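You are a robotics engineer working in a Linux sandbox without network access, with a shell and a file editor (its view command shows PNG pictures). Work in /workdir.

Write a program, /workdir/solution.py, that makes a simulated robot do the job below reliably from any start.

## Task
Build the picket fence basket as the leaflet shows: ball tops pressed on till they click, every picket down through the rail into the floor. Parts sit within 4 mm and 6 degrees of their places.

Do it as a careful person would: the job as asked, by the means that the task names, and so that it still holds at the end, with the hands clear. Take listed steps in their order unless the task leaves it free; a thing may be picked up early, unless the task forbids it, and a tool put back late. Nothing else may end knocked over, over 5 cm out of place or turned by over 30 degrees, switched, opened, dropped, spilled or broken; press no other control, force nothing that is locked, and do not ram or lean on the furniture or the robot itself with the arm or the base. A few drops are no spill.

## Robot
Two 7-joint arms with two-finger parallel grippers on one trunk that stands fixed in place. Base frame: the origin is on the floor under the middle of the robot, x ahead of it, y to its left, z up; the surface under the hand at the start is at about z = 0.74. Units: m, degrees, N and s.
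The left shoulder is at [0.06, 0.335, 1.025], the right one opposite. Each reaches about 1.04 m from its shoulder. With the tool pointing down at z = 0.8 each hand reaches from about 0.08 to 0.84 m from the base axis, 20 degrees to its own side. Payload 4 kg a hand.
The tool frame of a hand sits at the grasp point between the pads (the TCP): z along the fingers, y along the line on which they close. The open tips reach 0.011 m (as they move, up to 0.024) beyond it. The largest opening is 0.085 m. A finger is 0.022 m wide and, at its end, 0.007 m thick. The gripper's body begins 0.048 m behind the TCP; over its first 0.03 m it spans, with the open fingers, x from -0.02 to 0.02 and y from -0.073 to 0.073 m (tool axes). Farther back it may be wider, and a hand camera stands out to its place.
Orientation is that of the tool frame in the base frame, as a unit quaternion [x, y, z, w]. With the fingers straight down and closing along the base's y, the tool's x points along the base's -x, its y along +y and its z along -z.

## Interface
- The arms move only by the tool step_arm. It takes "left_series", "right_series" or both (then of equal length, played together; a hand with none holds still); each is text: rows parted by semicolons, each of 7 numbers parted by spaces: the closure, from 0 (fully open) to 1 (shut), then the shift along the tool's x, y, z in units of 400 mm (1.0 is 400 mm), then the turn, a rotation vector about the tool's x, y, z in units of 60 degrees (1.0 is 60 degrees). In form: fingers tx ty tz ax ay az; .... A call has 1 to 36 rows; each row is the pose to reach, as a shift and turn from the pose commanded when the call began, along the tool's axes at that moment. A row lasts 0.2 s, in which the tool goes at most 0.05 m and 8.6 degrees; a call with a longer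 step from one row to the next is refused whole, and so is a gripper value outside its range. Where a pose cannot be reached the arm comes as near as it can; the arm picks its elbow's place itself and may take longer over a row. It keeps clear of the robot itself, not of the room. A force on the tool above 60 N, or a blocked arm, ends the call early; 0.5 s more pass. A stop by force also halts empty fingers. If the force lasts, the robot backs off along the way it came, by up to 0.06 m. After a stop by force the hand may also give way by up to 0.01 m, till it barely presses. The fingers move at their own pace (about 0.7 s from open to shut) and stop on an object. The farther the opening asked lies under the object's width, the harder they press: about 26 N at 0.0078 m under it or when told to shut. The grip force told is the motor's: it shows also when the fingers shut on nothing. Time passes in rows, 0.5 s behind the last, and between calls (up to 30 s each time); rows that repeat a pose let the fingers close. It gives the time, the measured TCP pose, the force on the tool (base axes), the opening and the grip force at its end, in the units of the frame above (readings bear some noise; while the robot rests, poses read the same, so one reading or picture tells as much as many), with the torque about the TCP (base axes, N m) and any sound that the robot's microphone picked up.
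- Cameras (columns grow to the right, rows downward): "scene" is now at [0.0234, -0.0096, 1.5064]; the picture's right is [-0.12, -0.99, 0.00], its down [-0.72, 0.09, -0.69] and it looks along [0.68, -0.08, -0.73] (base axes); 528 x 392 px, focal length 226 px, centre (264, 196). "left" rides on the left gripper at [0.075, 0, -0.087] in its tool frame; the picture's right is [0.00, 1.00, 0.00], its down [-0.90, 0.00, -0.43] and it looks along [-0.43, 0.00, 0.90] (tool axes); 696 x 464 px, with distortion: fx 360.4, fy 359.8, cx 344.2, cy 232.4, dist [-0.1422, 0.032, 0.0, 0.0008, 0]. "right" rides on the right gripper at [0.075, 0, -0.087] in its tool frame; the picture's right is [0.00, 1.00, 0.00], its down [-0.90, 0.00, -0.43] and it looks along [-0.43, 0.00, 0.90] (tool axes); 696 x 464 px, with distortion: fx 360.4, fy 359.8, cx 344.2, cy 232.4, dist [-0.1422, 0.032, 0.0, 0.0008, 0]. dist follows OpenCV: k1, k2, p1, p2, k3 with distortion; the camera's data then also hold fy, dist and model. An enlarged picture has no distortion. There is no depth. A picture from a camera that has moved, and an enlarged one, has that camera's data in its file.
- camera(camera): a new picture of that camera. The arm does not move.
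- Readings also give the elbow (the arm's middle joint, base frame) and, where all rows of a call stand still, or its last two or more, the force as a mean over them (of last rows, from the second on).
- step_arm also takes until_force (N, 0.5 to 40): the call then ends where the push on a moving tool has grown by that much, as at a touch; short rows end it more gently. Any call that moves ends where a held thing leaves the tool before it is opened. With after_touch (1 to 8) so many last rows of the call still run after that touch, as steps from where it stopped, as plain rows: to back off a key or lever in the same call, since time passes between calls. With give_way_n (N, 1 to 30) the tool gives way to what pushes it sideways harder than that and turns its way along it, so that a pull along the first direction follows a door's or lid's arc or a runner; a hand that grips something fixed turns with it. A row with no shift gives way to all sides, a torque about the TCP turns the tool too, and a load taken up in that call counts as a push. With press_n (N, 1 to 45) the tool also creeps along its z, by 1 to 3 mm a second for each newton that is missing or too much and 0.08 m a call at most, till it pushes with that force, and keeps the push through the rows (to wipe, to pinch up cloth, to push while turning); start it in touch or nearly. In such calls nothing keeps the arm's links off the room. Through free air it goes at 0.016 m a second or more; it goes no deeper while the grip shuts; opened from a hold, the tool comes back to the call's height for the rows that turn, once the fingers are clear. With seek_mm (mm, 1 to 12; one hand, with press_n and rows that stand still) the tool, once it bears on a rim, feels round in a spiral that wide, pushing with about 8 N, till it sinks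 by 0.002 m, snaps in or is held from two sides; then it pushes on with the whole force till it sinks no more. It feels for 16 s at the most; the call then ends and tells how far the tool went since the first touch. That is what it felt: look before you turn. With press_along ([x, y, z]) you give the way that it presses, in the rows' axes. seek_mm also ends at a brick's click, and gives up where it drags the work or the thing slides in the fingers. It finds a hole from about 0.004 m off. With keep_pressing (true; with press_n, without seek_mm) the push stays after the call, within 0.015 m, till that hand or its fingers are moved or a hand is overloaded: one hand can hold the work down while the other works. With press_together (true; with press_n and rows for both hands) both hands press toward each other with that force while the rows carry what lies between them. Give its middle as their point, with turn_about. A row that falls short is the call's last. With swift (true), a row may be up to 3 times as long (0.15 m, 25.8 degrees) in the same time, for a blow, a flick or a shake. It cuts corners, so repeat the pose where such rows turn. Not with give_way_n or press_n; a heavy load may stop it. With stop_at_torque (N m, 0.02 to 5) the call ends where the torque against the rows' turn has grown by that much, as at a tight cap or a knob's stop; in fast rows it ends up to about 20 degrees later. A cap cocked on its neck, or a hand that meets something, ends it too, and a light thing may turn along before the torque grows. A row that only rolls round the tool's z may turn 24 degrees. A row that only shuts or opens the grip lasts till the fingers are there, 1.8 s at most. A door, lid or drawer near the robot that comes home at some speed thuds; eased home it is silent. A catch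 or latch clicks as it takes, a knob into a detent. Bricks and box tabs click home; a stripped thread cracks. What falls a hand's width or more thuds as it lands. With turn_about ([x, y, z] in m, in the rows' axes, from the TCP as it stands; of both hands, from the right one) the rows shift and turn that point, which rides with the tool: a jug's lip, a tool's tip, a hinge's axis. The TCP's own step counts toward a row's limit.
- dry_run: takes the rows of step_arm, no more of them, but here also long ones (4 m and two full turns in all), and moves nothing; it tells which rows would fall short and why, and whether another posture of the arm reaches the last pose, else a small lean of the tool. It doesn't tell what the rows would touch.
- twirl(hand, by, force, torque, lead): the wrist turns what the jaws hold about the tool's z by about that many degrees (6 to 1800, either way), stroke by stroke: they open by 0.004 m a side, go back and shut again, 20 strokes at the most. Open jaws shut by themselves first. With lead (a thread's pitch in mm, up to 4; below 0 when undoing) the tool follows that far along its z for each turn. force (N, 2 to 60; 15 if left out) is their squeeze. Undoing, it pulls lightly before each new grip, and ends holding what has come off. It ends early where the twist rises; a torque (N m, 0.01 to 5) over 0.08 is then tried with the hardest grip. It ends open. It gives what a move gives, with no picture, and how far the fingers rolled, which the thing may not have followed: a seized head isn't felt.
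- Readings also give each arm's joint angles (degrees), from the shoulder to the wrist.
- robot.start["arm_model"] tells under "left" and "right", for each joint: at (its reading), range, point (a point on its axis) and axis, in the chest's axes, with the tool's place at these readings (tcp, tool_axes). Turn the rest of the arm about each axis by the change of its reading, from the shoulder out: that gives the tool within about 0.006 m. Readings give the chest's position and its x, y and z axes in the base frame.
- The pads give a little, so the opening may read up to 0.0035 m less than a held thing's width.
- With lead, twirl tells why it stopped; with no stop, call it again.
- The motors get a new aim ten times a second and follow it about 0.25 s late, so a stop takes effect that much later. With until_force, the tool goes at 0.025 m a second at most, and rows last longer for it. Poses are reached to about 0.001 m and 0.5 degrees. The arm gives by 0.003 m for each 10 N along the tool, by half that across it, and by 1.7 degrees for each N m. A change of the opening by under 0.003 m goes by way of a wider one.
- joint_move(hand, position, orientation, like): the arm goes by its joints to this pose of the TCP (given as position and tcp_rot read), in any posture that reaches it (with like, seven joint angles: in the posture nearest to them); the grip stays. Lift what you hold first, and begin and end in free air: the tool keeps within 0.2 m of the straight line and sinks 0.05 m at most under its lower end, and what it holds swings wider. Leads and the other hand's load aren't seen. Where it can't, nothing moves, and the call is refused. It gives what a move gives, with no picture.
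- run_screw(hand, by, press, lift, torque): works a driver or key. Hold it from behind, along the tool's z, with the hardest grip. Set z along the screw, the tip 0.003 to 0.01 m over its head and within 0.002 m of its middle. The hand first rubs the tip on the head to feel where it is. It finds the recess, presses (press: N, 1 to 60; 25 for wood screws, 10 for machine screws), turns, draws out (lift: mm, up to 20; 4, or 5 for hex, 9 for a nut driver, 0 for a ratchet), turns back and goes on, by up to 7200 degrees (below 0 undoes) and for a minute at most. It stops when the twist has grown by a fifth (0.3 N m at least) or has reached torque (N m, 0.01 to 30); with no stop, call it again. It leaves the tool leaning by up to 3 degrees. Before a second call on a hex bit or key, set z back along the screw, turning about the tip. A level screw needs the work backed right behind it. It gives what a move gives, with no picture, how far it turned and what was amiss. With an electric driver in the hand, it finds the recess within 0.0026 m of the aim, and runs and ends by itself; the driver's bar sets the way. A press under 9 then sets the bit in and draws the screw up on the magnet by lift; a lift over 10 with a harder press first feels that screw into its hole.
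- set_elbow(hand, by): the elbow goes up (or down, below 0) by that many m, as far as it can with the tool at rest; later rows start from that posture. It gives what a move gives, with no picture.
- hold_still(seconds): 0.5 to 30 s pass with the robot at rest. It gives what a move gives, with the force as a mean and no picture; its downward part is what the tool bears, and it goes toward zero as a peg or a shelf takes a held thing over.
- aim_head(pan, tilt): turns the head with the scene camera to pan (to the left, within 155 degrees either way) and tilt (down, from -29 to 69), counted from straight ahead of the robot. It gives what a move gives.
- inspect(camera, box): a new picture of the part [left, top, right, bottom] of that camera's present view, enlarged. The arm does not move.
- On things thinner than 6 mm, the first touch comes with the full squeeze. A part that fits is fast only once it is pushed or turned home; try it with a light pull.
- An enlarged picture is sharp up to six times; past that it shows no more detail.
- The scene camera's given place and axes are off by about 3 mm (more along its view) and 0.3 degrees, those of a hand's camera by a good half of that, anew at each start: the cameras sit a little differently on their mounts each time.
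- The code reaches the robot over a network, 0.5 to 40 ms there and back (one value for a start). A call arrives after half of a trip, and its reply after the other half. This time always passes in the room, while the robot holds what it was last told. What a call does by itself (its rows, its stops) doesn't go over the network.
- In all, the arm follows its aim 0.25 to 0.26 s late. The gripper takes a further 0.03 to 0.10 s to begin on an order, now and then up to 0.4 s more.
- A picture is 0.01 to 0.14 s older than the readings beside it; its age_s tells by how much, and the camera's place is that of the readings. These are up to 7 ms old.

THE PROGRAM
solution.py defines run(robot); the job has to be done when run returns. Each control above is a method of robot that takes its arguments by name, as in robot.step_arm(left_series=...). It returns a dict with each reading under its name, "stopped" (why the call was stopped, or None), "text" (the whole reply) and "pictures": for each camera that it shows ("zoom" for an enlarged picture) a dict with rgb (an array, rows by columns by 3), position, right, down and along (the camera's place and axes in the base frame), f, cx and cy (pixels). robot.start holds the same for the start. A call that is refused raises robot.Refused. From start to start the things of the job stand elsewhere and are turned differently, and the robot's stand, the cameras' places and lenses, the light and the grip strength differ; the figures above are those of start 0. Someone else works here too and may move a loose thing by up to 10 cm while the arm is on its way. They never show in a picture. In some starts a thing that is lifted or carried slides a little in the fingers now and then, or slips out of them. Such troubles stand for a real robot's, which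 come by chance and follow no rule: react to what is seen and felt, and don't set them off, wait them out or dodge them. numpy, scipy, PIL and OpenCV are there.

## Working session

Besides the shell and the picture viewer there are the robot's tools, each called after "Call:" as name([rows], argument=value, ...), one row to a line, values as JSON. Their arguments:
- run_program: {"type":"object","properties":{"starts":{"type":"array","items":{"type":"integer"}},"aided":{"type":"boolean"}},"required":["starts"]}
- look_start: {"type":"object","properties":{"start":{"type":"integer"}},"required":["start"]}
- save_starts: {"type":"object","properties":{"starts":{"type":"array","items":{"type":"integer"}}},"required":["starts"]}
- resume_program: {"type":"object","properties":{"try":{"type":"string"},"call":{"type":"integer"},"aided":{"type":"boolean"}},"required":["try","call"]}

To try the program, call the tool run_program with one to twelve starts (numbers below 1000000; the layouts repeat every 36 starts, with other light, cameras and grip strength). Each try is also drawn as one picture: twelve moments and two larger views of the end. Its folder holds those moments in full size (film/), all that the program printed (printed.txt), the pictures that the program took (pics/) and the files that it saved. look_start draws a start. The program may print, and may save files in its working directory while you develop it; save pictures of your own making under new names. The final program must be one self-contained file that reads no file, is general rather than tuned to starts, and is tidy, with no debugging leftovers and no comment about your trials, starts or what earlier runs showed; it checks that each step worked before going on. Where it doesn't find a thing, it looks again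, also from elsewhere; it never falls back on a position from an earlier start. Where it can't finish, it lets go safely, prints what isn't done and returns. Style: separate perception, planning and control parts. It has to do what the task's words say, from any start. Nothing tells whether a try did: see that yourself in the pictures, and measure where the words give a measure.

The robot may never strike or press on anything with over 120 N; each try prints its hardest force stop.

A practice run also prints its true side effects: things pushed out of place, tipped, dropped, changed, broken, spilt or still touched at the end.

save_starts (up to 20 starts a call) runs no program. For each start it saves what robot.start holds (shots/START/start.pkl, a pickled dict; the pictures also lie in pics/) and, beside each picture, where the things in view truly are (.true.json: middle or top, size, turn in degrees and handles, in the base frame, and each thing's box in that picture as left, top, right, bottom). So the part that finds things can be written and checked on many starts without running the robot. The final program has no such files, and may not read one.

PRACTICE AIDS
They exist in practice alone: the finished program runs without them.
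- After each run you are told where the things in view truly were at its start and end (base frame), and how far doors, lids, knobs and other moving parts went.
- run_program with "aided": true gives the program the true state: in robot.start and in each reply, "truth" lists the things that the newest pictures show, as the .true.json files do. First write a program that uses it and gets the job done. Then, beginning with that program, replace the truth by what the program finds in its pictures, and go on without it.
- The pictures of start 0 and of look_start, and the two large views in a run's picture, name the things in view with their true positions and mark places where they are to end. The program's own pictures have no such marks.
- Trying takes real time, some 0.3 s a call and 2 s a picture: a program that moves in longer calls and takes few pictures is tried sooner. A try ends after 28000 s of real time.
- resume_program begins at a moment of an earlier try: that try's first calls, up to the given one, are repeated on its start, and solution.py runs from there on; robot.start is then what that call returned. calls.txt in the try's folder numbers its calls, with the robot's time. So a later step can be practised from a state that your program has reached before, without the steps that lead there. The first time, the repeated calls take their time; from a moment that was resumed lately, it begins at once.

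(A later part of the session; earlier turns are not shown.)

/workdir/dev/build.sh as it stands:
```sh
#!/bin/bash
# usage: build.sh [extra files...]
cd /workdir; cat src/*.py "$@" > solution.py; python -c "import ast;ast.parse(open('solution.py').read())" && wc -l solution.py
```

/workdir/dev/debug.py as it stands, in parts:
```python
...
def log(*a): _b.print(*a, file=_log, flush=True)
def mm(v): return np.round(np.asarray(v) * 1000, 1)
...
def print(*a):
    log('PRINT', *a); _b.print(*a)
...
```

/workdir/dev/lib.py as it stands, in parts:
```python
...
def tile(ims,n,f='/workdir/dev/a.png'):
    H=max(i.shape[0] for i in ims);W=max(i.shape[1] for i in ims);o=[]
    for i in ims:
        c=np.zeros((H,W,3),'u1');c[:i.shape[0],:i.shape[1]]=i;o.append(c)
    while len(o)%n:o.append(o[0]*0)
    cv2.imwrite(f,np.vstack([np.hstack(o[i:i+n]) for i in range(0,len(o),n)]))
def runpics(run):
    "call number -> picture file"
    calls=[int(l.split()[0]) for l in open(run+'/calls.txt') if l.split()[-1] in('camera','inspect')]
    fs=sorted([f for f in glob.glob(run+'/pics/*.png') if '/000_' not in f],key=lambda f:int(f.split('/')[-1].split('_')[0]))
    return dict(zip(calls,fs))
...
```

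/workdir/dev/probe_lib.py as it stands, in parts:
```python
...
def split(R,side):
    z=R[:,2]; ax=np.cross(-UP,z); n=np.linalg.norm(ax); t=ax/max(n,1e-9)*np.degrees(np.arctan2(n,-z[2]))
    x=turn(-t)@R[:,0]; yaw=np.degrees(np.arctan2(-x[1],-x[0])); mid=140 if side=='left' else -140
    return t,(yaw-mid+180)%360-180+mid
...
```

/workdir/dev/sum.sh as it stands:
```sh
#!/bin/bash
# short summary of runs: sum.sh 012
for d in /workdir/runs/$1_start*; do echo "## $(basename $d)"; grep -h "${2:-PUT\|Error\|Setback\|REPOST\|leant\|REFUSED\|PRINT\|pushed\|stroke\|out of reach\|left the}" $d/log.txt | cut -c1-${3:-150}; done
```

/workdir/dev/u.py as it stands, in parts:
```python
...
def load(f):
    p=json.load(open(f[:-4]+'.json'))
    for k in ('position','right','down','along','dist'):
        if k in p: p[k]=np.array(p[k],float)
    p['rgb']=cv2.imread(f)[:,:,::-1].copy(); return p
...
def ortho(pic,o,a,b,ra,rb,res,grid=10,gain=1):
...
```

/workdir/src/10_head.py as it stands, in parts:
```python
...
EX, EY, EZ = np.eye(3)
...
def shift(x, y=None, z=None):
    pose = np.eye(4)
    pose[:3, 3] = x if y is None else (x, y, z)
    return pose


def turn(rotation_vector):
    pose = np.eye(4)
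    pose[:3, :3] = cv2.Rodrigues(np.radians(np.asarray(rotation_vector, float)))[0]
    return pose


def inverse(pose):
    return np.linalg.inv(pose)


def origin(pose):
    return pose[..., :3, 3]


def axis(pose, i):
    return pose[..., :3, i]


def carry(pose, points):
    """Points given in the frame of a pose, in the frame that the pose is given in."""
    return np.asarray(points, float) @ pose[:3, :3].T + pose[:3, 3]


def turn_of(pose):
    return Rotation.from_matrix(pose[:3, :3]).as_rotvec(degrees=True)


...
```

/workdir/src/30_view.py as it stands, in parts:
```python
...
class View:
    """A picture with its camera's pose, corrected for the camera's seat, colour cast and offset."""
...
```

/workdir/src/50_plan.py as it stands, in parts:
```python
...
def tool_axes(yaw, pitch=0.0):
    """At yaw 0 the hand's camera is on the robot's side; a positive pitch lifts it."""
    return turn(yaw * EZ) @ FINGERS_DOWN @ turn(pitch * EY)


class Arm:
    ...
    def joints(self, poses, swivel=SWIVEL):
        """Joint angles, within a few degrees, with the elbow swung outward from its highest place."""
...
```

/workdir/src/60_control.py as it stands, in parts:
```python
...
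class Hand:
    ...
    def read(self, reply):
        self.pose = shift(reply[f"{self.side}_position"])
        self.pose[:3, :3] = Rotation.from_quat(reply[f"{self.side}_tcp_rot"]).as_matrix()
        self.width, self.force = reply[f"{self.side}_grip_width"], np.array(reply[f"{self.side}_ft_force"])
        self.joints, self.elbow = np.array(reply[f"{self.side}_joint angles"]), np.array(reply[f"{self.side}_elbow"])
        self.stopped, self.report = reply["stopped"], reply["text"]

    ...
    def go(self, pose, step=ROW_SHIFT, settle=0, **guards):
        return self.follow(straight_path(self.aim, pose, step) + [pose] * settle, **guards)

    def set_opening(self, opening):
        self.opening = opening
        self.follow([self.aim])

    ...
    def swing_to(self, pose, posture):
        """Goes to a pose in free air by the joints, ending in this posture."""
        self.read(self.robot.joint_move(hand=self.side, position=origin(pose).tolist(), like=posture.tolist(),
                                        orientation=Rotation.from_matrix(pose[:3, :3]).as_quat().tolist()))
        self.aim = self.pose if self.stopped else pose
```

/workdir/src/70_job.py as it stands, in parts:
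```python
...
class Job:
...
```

```bash
cd /workdir; dev/sum.sh 013 "SLIDE\|leant\|REFUSED\|out of reach\|left the\|thud\|^stroke\|pushed\|^gather.*inf" 420 | sed -e 's/ e \[.*q \[[^]]*\]//' | cut -c1-260
```

```text
## 013_start0
gather [ 589.4 -225.5  768.1] inf False
stroke 4.166666666666667 [-0.1 90.   0. ]
SLIDE picket [-0.6  3.3  0.1] 3
pushed [ 0.6 -1.6 -0.6] 0.0
SLIDE ball top [ 0.2 -0.3 -3.5] 2
SLIDE picket [-0.5  0.2  2. ] 0
## 013_start1
gather [439.  -83.6 768.3] inf False
## 013_start10
SLIDE picket [-0. -0.  2.] 0
SLIDE picket [-10.8  -3.5  27.3] 3
  #245 460s/790s r s16 [409.7 -94.8 921.9]  stopped in row 2 (right hand): the held thing left the tool; the commanded pose is now the measured one
SLIDE picket [-0.9 -2.6  1.5] 3
## 013_start11
gather [ 389.  -234.4  768.1] inf False
stroke 15.600000000000001 [  0.2 100.    0. ]
SLIDE picket [-1.7  0.5  1. ] 1
pushed [-0.8 -1.4  0.2] 0.0
gather [ 285.2 -286.4  756.3] inf False
## 013_start20
gather [ 450.5 -115.   767.8] inf False
stroke 3.318796866378219 [  0.1 -90.    0. ]
pushed [ 1.4  1.9 -0.2] 0.0
SLIDE rail [ 0.  -0.4  2.4] 1
SLIDE ball top [ 1.  -0.1 -3.4] 0
  #199 366s/651s l s15 [484.1 216.2 934.1]  heard: thud | stopped in row 15 (left hand): the held thing left the tool; the commanded pose is now the measured one
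## 013_start3
## 013_start4
gather [ 449.9 -188.9  768.3] inf False
stroke 4.366666666666666 [15.6 57.9  0. ]
pushed [ 0. -1.  1.] 0.0
gather [ 237.7 -247.9  757.8] inf False
## 013_start5
SLIDE post [ 2.1  0.2 -0. ] 0
SLIDE ball top [-1.7  0.4 -2.6] 2
SLIDE picket [-1.2  0.1  2. ] 0
SLIDE picket [ 0.7 -0.3  2.6] 0
## 013_start6
gather [ 487.7 -454.2  752.9] inf False
stroke 0.6333333333333333 [-12.1 -15.9   0. ]
pushed [-0.6 -0.8 -0.6] 81.6
stroke 0.6333333333333333 [-14.1 -14.2   0. ]
pushed [-0.6 -0.3 -0.8] 81.6
stroke 0.6333333333333333 [-14.1 -14.2   0. ]
pushed [-0.8 -0.5  0.8] 81.6
## 013_start7
gather [374.3 471.9 751.7] inf False
## 013_start8
SLIDE picket [-0.4  2.  -0.1] 0
  #301 560s/974s r s17 [ 386.   -14.8 1028.6]  stopped in row 17 (right hand): the held thing left the tool; the commanded pose is now the measured one
## 013_start9
```

```bash
cd /workdir && for s in 8 10 20; do echo "## $s"; grep -B14 -A3 "left the" runs/013_start$s/log.txt | sed -e 's/ q \[[^]]*\]//' | cut -c1-170; done
```

```text
## 8
        TRUE fence picket [0.4 0.1 0.3] base [ 0.1  0.4 -0.3] tilt 1 yaw -90.0 model 0.3 180.0
PUT picket short [ 0.7 -0.   0.1] False
  #293 545s/952s r s1 [387.1  71.4 892.5] e [ 0.1  0.  -0.1] F [0.4, 0.3, -1.2] w22.0  
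        TRUE fence picket [ 0.3 -0.9  0.2] base [-0.9  0.3 -0.2] tilt 0 yaw -90.0 model 0.2 180.0
  #294 546s/954s r s5 [386.9  71.2 942.9] e [-0.1 -0.2  0.3] F [-0.3, -0.1, -0.3] w22.0  
  #295 camera {'camera': 'right'}
===== pink picket at (-64, -43) mm of the floor
choose picket pink [ 489.4 -305.3  752.2] 1.5
  #296 550s/959s r s14 [ 487.5 -304.2  939.1] e [-1.9  1.1  1.4] F [-0.1, 0.1, -0.6] w22.0  
  #297 camera {'camera': 'right'}
  #298 553s/964s r s12 [ 488.5 -306.5  885.9] e [-0.9 -1.2 -1.8] F [0.1, 0.0, 0.5] w22.0 {'until_force': 6} 
  #299 554s/965s r s1 [ 489.7 -306.7  886.1] e [ 0.3 -1.4 -1.6] F [0.7, -0.2, 0.9] w5.0  
  #300 555s/968s r s4 [ 489.9 -305.4  918.8] e [ 0.5 -0.1  1.1] F [-0.3, -0.8, 0.0] w4.9  
        TRUE fence picket [ 0.4 -0.1 -0.1] base [-0.1  0.4  0.1] tilt 1 yaw -90.0 model 0.4 -180.0
  #301 560s/974s r s17 [ 386.   -14.8 1028.6] e [-0.1 -0.3  0.5] F [-0.5, 0.2, 0.7] w0.0  stopped in row 17 (right hand): the held thing left the tool; the commanded pose
        TRUE fence picket [-44.7  44.  138.5] base [  43.3  -44.6 -138.7] tilt 0 yaw 180.0 model 0.3 179.8
Traceback (most recent call last):
  File "solution.py", line 1407, in run
## 10
PUT picket short [0.6 0.1 0.3] False
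  #237 447s/771s r s1 [529.8  -7.9 893.3] e [-0.1  0.  -0.2] F [-0.3, -1.2, -0.6] w22.0  
        TRUE fence picket [-0.2  0.4  0. ] base [-0.2 -0.4 -0. ] tilt 0 yaw 0.0 model 0.3 89.9
  #238 449s/774s r s5 [529.1  -8.6 943.3] e [-0.8 -0.7 -0.2] F [-0.2, 0.8, -0.5] w22.0  
  #239 camera {'camera': 'right'}
===== pink picket at (64, 43) mm of the floor
choose picket pink [410.1 -90.1 751.9] 3.7
  #240 454s/779s r s16 [410.6 -94.1 939.9] e [0.5 0.6 0.1] F [0.6, -0.3, 0.3] w22.0  
  #241 camera {'camera': 'right'}
  #242 456s/784s r s12 [409.4 -95.1 890.6] e [-0.7 -0.4  0.8] F [0.0, 0.1, -0.3] w22.0 {'until_force': 6} 
  #243 458s/786s r s1 [409.4 -95.1 890.7] e [-0.7 -0.4  0.9] F [0.4, 0.2, 0.5] w4.7  
  #244 459s/788s r s4 [410.7 -95.2 920.1] e [ 0.6 -0.5  0.3] F [0.2, 0.0, -0.4] w0.0  
        TRUE fence picket [-10.8  -3.5  27.3] base [ -3.5   0.4 -29.3] tilt 3 yaw -90.0 model 0.2 -179.8
SLIDE picket [-10.8  -3.5  27.3] 3
  #245 460s/790s r s16 [409.7 -94.8 921.9] e [-204.2 -212.4 -147.7] F [0.1, 0.4, 0.9] w0.0  stopped in row 2 (right hand): the held thing left the tool; the commanded pos
        TRUE fence picket [-0.9 -2.6  1.5] base [-2.6 -0.3 -1.8] tilt 3 yaw -90.0 model 0.2 -179.7
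SLIDE picket [-0.9 -2.6  1.5] 3
Traceback (most recent call last):
## 20
  #190 349s/627s l s1 [485.7  41.  892.3] e [ 0.7 -0.4  5.2] F [-0.3, 0.6, 0.1] w36.4  
  #191 350s/629s l s5 [484.   41.4 932.2] e [-1.   0.  -4.9] F [0.3, -0.3, -1.3] w36.4  
  #192 camera {'camera': 'left'}
===== ball top at (-64, 88) mm of the floor
choose ball top  [374.5  -4.  767.9] 1.7
  #193 353s/634s l s8 [372.5  -3.3 923.3] e [-0.   0.7  0.7] F [-0.4, 0.5, 0.3] w36.4  
  #194 camera {'camera': 'left'}
  #195 inspect {'camera': 'left', 'box': [271, 157, 417, 254]}
ball again (array([-2.9, -0.7, -8.1]), np.float64(0.0))
  #196 360s/644s l s29 [372.1  -4.3 782. ] e [-0.4 -0.3 -0.7] F [0.2, 0.0, 0.5] w36.4 {'until_force': 6} 
  #197 362s/645s l s1 [372.1  -4.3 782. ] e [-0.4 -0.3 -0.7] F [0.0, 0.5, -0.4] w23.1  
  #198 363s/646s l s4 [372.1  -4.1 812.6] e [-0.4 -0.1 -0.1] F [0.1, -0.6, 0.5] w23.1  
        TRUE ball top [ 1.  -0.1 -3.4] base [0.6 0.1 3.5] tilt 0 yaw 86.0 model 0.2 -179.9
SLIDE ball top [ 1.  -0.1 -3.4] 0
  #199 366s/651s l s15 [484.1 216.2 934.1] e [ 0.9  0.6 -0.5] F [-0.1, -0.3, 0.5] w0.0  heard: thud | stopped in row 15 (left hand): the held thing left the tool; the com
Traceback (most recent call last):
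  File "solution.py", line 1407, in run
    try: _run(SPY)
```

```bash
cd /workdir && for s in 0 9 6; do echo "## $s"; grep -B14  "^Traceback" runs/013_start$s/log.txt | sed -e 's/ q \[[^]]*\]//' | cut -c1-150; done
```

```text
## 0
  #264 512s/864s r s12 [ 639.7 -299.1  887.9] e [0.  0.7 0.3] F [0.2, -1.0, -0.2] w21.9 {'until_force': 6} 
  #265 512s/866s r s1 [ 639.8 -299.1  888. ] e [0.1 0.7 0.4] F [-0.4, 0.3, 0.6] w4.9  
  #266 514s/869s r s4 [ 640.3 -300.2  917.9] e [ 0.6 -0.4  0.3] F [0.5, 0.0, -0.6] w4.9  
        TRUE fence picket [-0.6  0.4 -0. ] base [-0.4  0.6  0. ] tilt 0 yaw -90.0 model 0.3 0.3
  #267 520s/877s r s27 [ 620.1 -108.1 1038.8] e [ 0.2 -0.3 -0.6] F [0.0, -0.5, -0.4] w4.9  
        TRUE fence picket [-0.4  0.2 -0.1] base [-0.4 -0.2  0.1] tilt 1 yaw 0.0 model 0.4 89.9
  #268 522s/879s r s4 [ 618.7 -107.4 1008.9] e [-1.2  0.4 -1.1] F [0.1, -0.2, -0.6] w4.9  
        TRUE fence picket [-0.5  0.2  2. ] base [-0.5 -0.2 -2. ] tilt 0 yaw 0.0 model 0.4 90.0
SLIDE picket [-0.5  0.2  2. ] 0
  #269 inspect {'camera': 'right', 'box': [184, 154, 501, 365]}
  #270 inspect {'camera': 'scene', 'box': [250, 113, 338, 178]}
  #271 529s/892s r s36 [ 622.4 -107.2  905.6] e [ 2.   0.6 12.4] F [-0.6, -0.7, 0.5] w4.9 {'until_force': 6} stopped in row 33 (right hand): the force
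        TRUE fence picket [-0.7  0.1 -0.3] base [-0.7 -0.1  0.3] tilt 1 yaw 0.0 model 0.3 90.0
PUT picket short [ 2.   0.6 11.6] False
Traceback (most recent call last):
## 9
  #71 camera {'camera': 'left'}
  #72 142s/246s l s12 [459.9 249.3 844.5] e [ 0.4 -0.8 -1.3] F [0.5, -1.5, 0.4] w34.3 {'until_force': 6} 
  #73 143s/249s l s1 [460.  249.3 844.6] e [ 0.5 -0.8 -1.2] F [1.1, 0.2, 0.0] w17.6  
  #74 144s/254s l s4 [459.4 249.7 875.7] e [-0.1 -0.4 -0.1] F [-0.2, 0.0, 0.0] w17.6  
        TRUE fence post [ 0.1 -0.4 -0.3] base [0.4 0.1 0.3] tilt 1 yaw -90.0 model 0.2 15.4
  #75 148s/262s l s14 [662.6  -8.2 895.2] e [-1.4 -0.6  1.6] F [0.8, -0.9, -0.2] w17.6  
        TRUE fence post [ 0.2 -0.3 -0.8] base [ 0.3 -0.1  0.8] tilt 1 yaw -105.0 model 0.2 -0.2
  #76 149s/264s l s4 [664.2  -6.3 873.1] e [ 0.2  1.3 -0.5] F [-0.2, 0.2, 0.4] w17.6  
        TRUE fence post [ 0.1 -0.8 -0.9] base [ 0.8 -0.   0.9] tilt 0 yaw -105.0 model 0.1 0.3
  #77 inspect {'camera': 'left', 'box': [167, 207, 514, 438]}
  #78 inspect {'camera': 'scene', 'box': [221, 115, 309, 180]}
  #79 152s/273s l s17 [664.6  -8.2 857.6] e [ 0.6 -0.6 19. ] F [0.2, -0.2, -0.2] w17.6 {'until_force': 6} stopped in row 11 (left hand): the force on 
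        TRUE fence post [-0.7 -0.4 -0.5] base [0.4 0.8 0.4] tilt 0 yaw -105.0 model 0.2 -0.2
PUT post short [ 0.6 -0.6 11. ] False
Traceback (most recent call last):
## 6
pushed [-0.8 -0.5  0.8] 81.6
  #109 247s/447s r s21 [ 479.8 -466.3  818.3] e [ 0.5  0.4 -0.9] F [0.1, 0.0, -0.1] w36.4  
  #110 camera {'camera': 'right'}
  #111 inspect {'camera': 'right', 'box': [236, 148, 457, 295]}
ball again (array([1.7, 0.7, 0.7]), np.float64(81.6))
  #112 251s/456s r s12 [ 479.1 -466.8  769.5] e [-0.2 -0.1  0.3] F [-0.1, -0.2, 1.0] w36.4 {'until_force': 6} 
  #113 252s/458s r s1 [ 479.2 -466.9  769.7] e [-0.1 -0.2  0.5] F [1.4, -0.9, 0.2] w23.1  
  #114 254s/460s r s4 [ 479.1 -467.2  799.4] e [-0.2 -0.5  0.2] F [-0.9, 0.9, 0.2] w23.1  
  #115 260s/469s r s26 [414.9  42.2 814.2] e [0.3 0.4 1.7] F [-0.1, 0.5, 0.0] w23.1  
  #116 261s/471s r s4 [414.9  42.1 791.5] e [ 0.3  0.3 -1. ] F [0.5, -0.1, 1.2] w23.1  
  #117 inspect {'camera': 'right', 'box': [245, 232, 438, 361]}
  #118 inspect {'camera': 'scene', 'box': [203, 192, 291, 257]}
  #119 262s/477s r s10 [415.1  42.  791.3] e [ 0.5  0.2 18.8] F [0.6, -0.3, -0.4] w23.1 {'until_force': 6} stopped in row 3 (right hand): the force on
PUT ball top short [ 0.5  0.2 10.8] False
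Traceback (most recent call last):
```

```bash
cd /workdir && cat > dev/p_noise.py <<'E'
def _run(robot):
    job=Job(robot); h=job.hands['left']
    P=shift(0.55,0.2,1.0)@tool_axes(100,15)
    h.swing_to(P,h.arm.joints(P))
    def rep(tag): _b.print(tag.ljust(10),mm(origin(h.pose)-origin(h.aim)),np.round(turn_of(h.pose@inverse(h.aim)),2), file=open('e.txt','a'))
    rep('jm')
    def mv(tag,d,step=0.04,settle=1,rot=0,**k):
        h.force=np.array([9,9,9.])
        h.go(shift(np.array(d)/1000)@h.aim@turn(rot*EZ),step,settle=settle,**k); rep(tag)
    mv('hold',(0,0,0))
    for i in range(4): mv('down',(0,0,-20),0.01); mv('up',(0,0,20),0.01)
    for i in range(6): mv('down5',(0,0,-5),0.005)
    for i in range(6): mv('x+.4',(.4,0,0))
    for i in range(4): mv('x-1',(-1,0,0))
    for i in range(4): mv('uf-5',(0,0,-5),0.002,until_force=5)
    for i in range(3): mv('y+',(0,200,0),settle=2); mv('y-',(0,-200,0),settle=2)
    for i in range(2): mv('r+',(0,0,0),rot=60,settle=2); mv('r-',(0,0,0),rot=-60,settle=2)
    for o in (0.02,0.05,0.02): h.set_opening(o); rep('grip')
E
dev/build.sh dev/debug.py dev/p_noise.py; grep -h -o "stopped in row.*" runs/013_start9/log.txt | head -2
```

```text
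1448 solution.py
stopped in row 10 (right hand): the force on the tool changed by as much as was asked; the commanded pose now lies on the row's line, as far along as 
stopped in row 11 (left hand): the force on the tool changed by as much as was asked; the commanded pose now lies on the row's line, as far along as t
```

Call:
run_program(starts=[2], aided=true)

```text
start 2: the program ran to its end; ended at 63 s after 43 calls; force stops 0; side effects: none; picture: runs/014_start2/film.png
truly, at the start (base frame, m): fence rail middle [0.52, 0.28, 0.77], turned -90.0 degrees; fence post middle [0.36, 0.361, 0.813], turned -90.0 degrees; fence post middle [0.36, 0.307, 0.813], turned -90.0 degrees; fence post middle [0.36, 0.253, 0.813], turned -90.0 degrees; fence post middle [0.36, 0.199, 0.813], turned -90.0 degrees; fence picket middle [0.452, -0.195, 0.822], turned -90.0 degrees; heart picket middle [0.541, -0.195, 0.836], turned -90.0 degrees; fence picket middle [0.362, -0.14, 0.822], turned -90.0 degrees; fence picket middle [0.452, -0.14, 0.822], turned -90.0 degrees; fence picket middle [0.542, -0.14, 0.822], turned -90.0 degrees; fence picket middle [0.542, -0.305, 0.822], turned -90.0 degrees; fence picket middle [0.362, -0.25, 0.822], turned -90.0 degrees; fence picket middle [0.452, -0.25, 0.822], turned -90.0 degrees; fence picket middle [0.542, -0.25, 0.822], turned -90.0 degrees; fence picket middle [0.362, -0.195, 0.822], turned -90.0 degrees; ball top middle [0.362, 0.451, 0.755], turned 13.0 degrees
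truly, at the end (base frame, m): fence rail middle [0.52, 0.28, 0.77], turned -90.0 degrees; fence post middle [0.36, 0.361, 0.813], turned -90.0 degrees; fence post middle [0.36, 0.307, 0.813], turned -90.0 degrees; fence post middle [0.36, 0.253, 0.813], turned -90.0 degrees; fence post middle [0.36, 0.199, 0.813], turned -90.0 degrees; fence picket middle [0.452, -0.195, 0.822], turned -90.0 degrees; heart picket middle [0.541, -0.195, 0.836], turned -90.0 degrees; fence picket middle [0.362, -0.14, 0.822], turned -90.0 degrees; fence picket middle [0.452, -0.14, 0.822], turned -90.0 degrees; fence picket middle [0.542, -0.14, 0.822], turned -90.0 degrees; fence picket middle [0.542, -0.305, 0.822], turned -90.0 degrees; fence picket middle [0.362, -0.25, 0.822], turned -90.0 degrees; fence picket middle [0.452, -0.25, 0.822], turned -90.0 degrees; fence picket middle [0.542, -0.25, 0.822], turned -90.0 degrees; fence picket middle [0.362, -0.195, 0.822], turned -90.0 degrees; ball top middle [0.362, 0.451, 0.755], turned 13.0 degrees
```

```bash
cd /workdir && cat runs/014_start2/e.txt
```

```text
jm         [ 0.2 -0.3  0.1] [-0.01 -0.01 -0.1 ]
hold       [ 0.2 -0.3 -0.2] [-0.01 -0.01 -0.1 ]
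down       [ 0.8 -0.4 -0.1] [-0.01 -0.01 -0.1 ]
up         [-0.2 -0.4  0.4] [-0.01 -0.01 -0.1 ]
down       [ 0.6  0.5 -0.6] [-0.01 -0.01 -0.1 ]
up         [ 0.7 -0.3  0.6] [-0.01 -0.01 -0.1 ]
down       [ 0.7 -0.4  0.4] [-0.01 -0.01 -0.1 ]
up         [-0.4 -0.3 -0.6] [-0.01 -0.01 -0.1 ]
down       [-0.9  0.  -0.3] [-0.01 -0.01 -0.1 ]
up         [-0.6 -0.7  0.2] [-0.01 -0.01 -0.1 ]
down5      [-0.4 -0.8 -0.1] [-0.01 -0.01 -0.1 ]
down5      [-0.6 -0.7 -0.4] [-0.01 -0.01 -0.1 ]
down5      [-0.2  0.3 -1.1] [-0.01 -0.01 -0.1 ]
down5      [-0.5 -0.1 -0.6] [-0.01 -0.01 -0.1 ]
down5      [-0.1 -0.1  0. ] [-0.01 -0.01 -0.1 ]
down5      [ 0.  -0.1  0.5] [-0.01 -0.01 -0.1 ]
x+.4       [0.4 0.  0.7] [-0.01 -0.01 -0.1 ]
x+.4       [0.  0.1 0.7] [-0.01 -0.01 -0.1 ]
x+.4       [-0.4  0.1  0.7] [-0.01 -0.01 -0.1 ]
x+.4       [0.1 0.1 0.6] [-0.01 -0.01 -0.1 ]
x+.4       [0.7 0.  0.6] [-0.01 -0.01 -0.1 ]
x+.4       [0.3 0.  0.6] [-0.01 -0.01 -0.1 ]
x-1        [ 0.3 -1.2 -0.3] [-0.01 -0.01 -0.1 ]
x-1        [ 0.4  0.1 -0.3] [-0.01 -0.01 -0.1 ]
x-1        [ 0.4 -0.4 -0.2] [-0.01 -0.01 -0.1 ]
x-1        [0.  0.2 0.2] [-0.01 -0.01 -0.1 ]
uf-5       [0.3 0.  0.2] [-0.01 -0.01 -0.1 ]
uf-5       [ 0.4 -0.2 -0.3] [-0.01 -0.01 -0.1 ]
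uf-5       [ 0.5 -0.2 -0.2] [-0.01 -0.01 -0.1 ]
uf-5       [ 0.1  0.7 -0.4] [-0.01 -0.01 -0.1 ]
y+         [-0.9  0.1 -0.4] [-0.01 -0.01 -0.1 ]
y-         [ 0.1 -1.7  1.8] [-0.01 -0.01 -0.1 ]
y+         [-1.8  0.   0.2] [-0.01 -0.01 -0.1 ]
y-         [ 0.5 -0.2  2.2] [-0.01 -0.01 -0.1 ]
y+         [-1.4  2.  -0.6] [-0.01 -0.01 -0.1 ]
y-         [1.6 1.8 2.3] [-0.01 -0.01 -0.1 ]
r+         [-0.6 -0.6  1.2] [-0.1  -0.23  0.04]
r-         [0.4 0.9 0.6] [ 0.08 -0.1  -0.25]
r+         [0.2 0.4 0.1] [ 0.01  0.13 -0.26]
r-         [ 0.3 -0.3  0.3] [-0.03  0.16 -0.03]
grip       [ 0.3 -0.3  0.3] [-0.03  0.16 -0.03]
grip       [ 0.3 -0.3  0.3] [-0.03  0.16 -0.03]
grip       [ 0.4 -0.2  0.3] [-0.03  0.16 -0.03]
```

```bash
cd /workdir && grep " r [sj]" runs/012_start0/log.txt | sed -e 's/ F \[.*q \[[^]]*\]//' | cut -c1-150 | awk 'NR<=24'; grep -h -o "the commanded pose now lies.*" runs/00[4-8]*/printed.txt runs/00[4-8]*/log.txt 2>/dev/null | head -1
```

```text
  #3 7s/7s r s1 [ 473.  -267.9 1060. ] e [0. 0. 0.]  
  #4 13s/12s r j1 [ 460.  -459.8 1080.3] e   
  #21 40s/45s r s16 [546.7 -20.  961.5] e [1.4 0.6 0.2]  
  #22 41s/47s r s2 [546.9 -19.7 962.7] e [1.6 0.9 1.4]  
  #23 42s/48s r s2 [546.9 -19.7 962.5] e [1.6 0.9 1.2]  
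  #24 43s/49s r s2 [546.9 -19.7 962.6] e [1.6 0.9 1.3]  
  #26 46s/54s r s13 [581.  -72.1 961.8] e [0.5 0.  0.5]  
  #28 50s/59s r s13 [610.4 -29.8 968.6] e [-0.2 -0.2 -0.1]  
  #30 55s/66s r s19 [ 460.5 -461.3 1080.3] e [ 0.5 -1.3  0.3]  
  #31 56s/67s r s2 [ 460.6 -461.3 1080.3] e [ 0.6 -1.3  0.3]  
  #32 57s/68s r s2 [ 460.6 -461.3 1080.3] e [ 0.6 -1.3  0.3]  
  #33 58s/69s r s2 [ 460.6 -461.3 1080.3] e [ 0.6 -1.3  0.3]  
  #59 92s/114s r s13 [ 408.  -155.1  943.7] e [-1.5  1.1  0.2]  
  #60 92s/115s r s2 [ 408.2 -155.3  943.8] e [-1.3  0.9  0.3]  
  #61 93s/116s r s2 [ 408.2 -155.3  943.8] e [-1.3  0.9  0.3]  
  #62 94s/117s r s2 [ 408.2 -155.3  943.8] e [-1.3  0.9  0.3]  
  #64 97s/122s r s5 [ 408.6 -216.2  943. ] e [-0.9  0.  -0.5]  
  #66 101s/129s r s8 [ 561.  -272.8  943.9] e [-0.8  1.2  0.4]  
  #67 102s/130s r s2 [ 560.9 -272.8  944.1] e [-0.9  1.2  0.6]  
  #68 103s/132s r s2 [ 560.8 -272.8  944. ] e [-1.   1.2  0.5]  
  #69 104s/133s r s2 [ 560.9 -272.8  944. ] e [-0.9  1.2  0.5]  
  #71 107s/137s r s5 [ 560.6 -333.8  942.5] e [-1.2  0.2 -1. ]  
  #72 108s/138s r s2 [ 560.6 -333.7  942.7] e [-1.2  0.3 -0.8]  
  #73 109s/139s r s2 [ 560.6 -333.7  942.6] e [-1.2  0.3 -0.9]  
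the commanded pose now lies on the row's line, as far along as the tool got"]
```

```bash
cd /workdir && cat > dev/t_x.py <<'E'
exec(open('/workdir/dev/lib.py').read())
ims=[]
P=runpics('runs/013_start6'); ims+=[cv2.imread(P[117]),cv2.imread(P[118])]
for s in (8,20):
    P=runpics(f'runs/013_start{s}'); k=sorted(P)[-3:]
    ims+=[cv2.imread(P[k[0]]),cv2.imread(P[k[2 if s==8 else 1]])]
tile([cv2.resize(i,(600,int(600*i.shape[0]/i.shape[1]))) for i in ims],3)
E
python dev/t_x.py; grep "^spot\|^gather\|^choose" runs/013_start6/log.txt runs/013_start3/log.txt | cut -c1-150
```

```text
runs/013_start6/log.txt:spot [357.  254.3 764.1] 0.9387896267297529 (array([-192.4,  274.6,   -2.5]), np.float64(0.0))
runs/013_start6/log.txt:spot [356.9  17.1 764.1] 0.8736163861250077 (array([-194.2,   37.4,   -4. ]), np.float64(0.0))
runs/013_start6/log.txt:spot [394.  -85.2 764.1] 0.7968624713118877 (array([-159.3,  -64.6,   -5.3]), np.float64(0.0))
runs/013_start6/log.txt:spot [ 476.5 -448.7  764.1] 1.1570199432478918 (array([ -63.5, -434.7,  -19.3]), np.float64(81.6))
runs/013_start6/log.txt:gather [357.  254.8 769.6] 0.3900000000000007 False
runs/013_start6/log.txt:gather [355.8  17.5 768.2] 0.3 False
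runs/013_start6/log.txt:gather [391.  -84.3 766.9] 0.3 False
runs/013_start6/log.txt:gather [ 487.7 -454.2  752.9] inf False
runs/013_start6/log.txt:choose ball top  [ 487.7 -454.2  752.9] inf
runs/013_start6/log.txt:choose ball top  [ 481.  -463.   752.3] 21.3
runs/013_start6/log.txt:choose ball top  [ 473.4 -470.4  751.5] 21.3
runs/013_start3/log.txt:spot [328.9 395.  763.9] 1.0586850960234209 (array([-218.2,  371.1,  -15.2]), np.float64(0.0))
runs/013_start3/log.txt:spot [ 339.3 -144.4  763.9] 1.0359070339820358 (array([-219.9, -181. ,  -15. ]), np.float64(0.0))
runs/013_start3/log.txt:spot [ 734.7 -249.8  763.9] 1.111842260895791 (array([ 189.2, -293.4,  -19.4]), np.float64(81.6))
runs/013_start3/log.txt:spot [342.  253.  763.9] 0.9974072059315139 (array([-213.3,  228.9,  -14.4]), np.float64(0.0))
runs/013_start3/log.txt:gather [331.8 400.9 756.7] 1.2900000000000007 False
runs/013_start3/log.txt:gather [ 330.2 -151.2  756.9] 1.8875227915245318 False
runs/013_start3/log.txt:gather [ 739.3 -263.6  752.5] 3.946496 False
runs/013_start3/log.txt:choose ball top  [ 739.3 -263.6  752.5] 12.4
runs/013_start3/log.txt:gather [336.7 258.7 757.5] 12.09 False
runs/013_start3/log.txt:choose ball top  [336.7 258.7 757.5] 26.6
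```

View /workdir/dev/a.png

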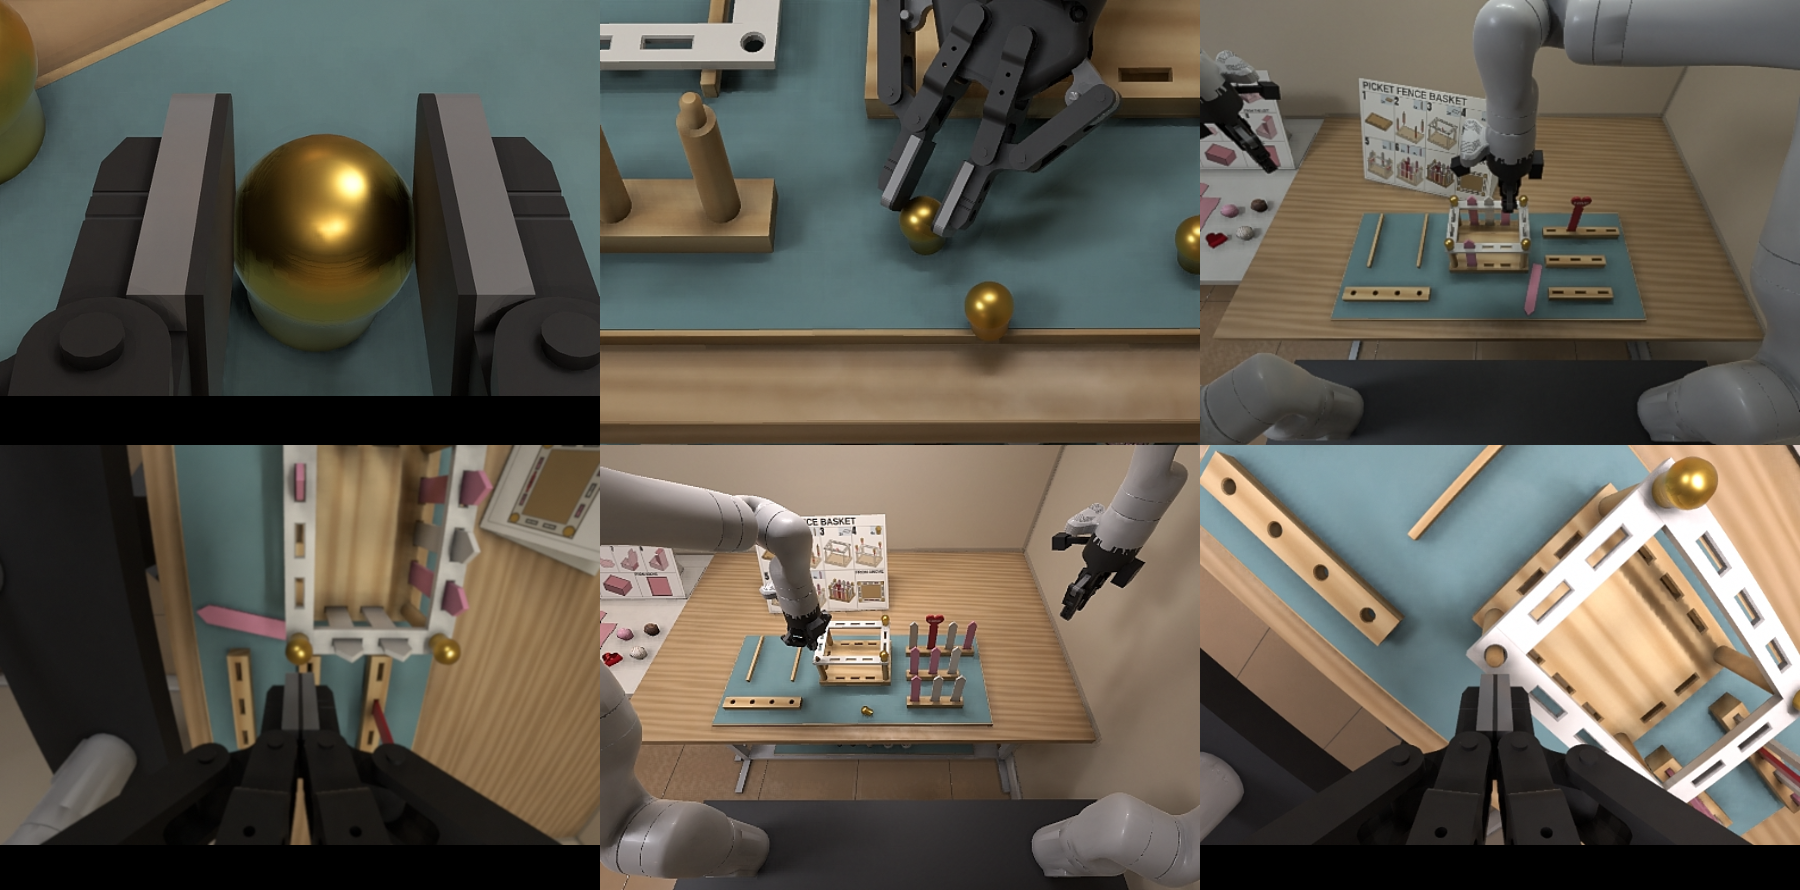

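```bash
cd /workdir && cat > dev/t_x.py <<'E'
exec(open('/workdir/dev/lib.py').read())
ims=[]
for run in ('runs/012_start12','runs/013_start5'):
    P=runpics(run)
    f=sorted(glob.glob(run+'/*_held.pkl'))[-1]; d=pickle.load(open(f,'rb'))[0]; n=int(f[-12:-9])
    v=View(load(P[n]),*d['cams']['scene'])
    pose=d['pose']@d['hold']
    pic=dict(load(P[n])); pic['position']=v.eye; pic['right'],pic['down'],pic['along']=v.pose[:3,:3].T
    ims.append(ortho(pic,carry(pose,(-.003,0,0)),-axis(pose,1),-axis(pose,2),(-40,40),(-180,10),0.25))
# heart in rack from scene survey zoom
for run in ('runs/013_start5','runs/013_start8'):
    P=runpics(run); f=sorted(glob.glob(run+'/*_held.pkl'))[0]; d=pickle.load(open(f,'rb'))[0]
    L=[l for l in open(run+'/log.txt')]; i=[k for k,l in enumerate(L) if l.startswith("['")][0]; n=int(L[i-1].split()[0][1:])
    v=View(load(P[n]),*d['cams']['scene'])
    pose=[p for s,p,c in d['parts'] if s=='heart picket'][0]
    pic=dict(load(P[n])); pic['position']=v.eye; pic['right'],pic['down'],pic['along']=v.pose[:3,:3].T
    ims.append(ortho(pic,carry(pose,(-.003,0,0)),-axis(pose,1),-axis(pose,2),(-40,40),(-180,10),0.25))
tile(ims,4)
print(d['truth'][5])
E
python dev/t_x.py
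```

```text
{'name': 'fence picket', 'centre': [0.402, -0.195, 0.822], 'size': [0.024, 0.005, 0.14], 'yaw': -90.0, 'tilt': 2, 'foot_top_z': [0.752, 0.892]}
```

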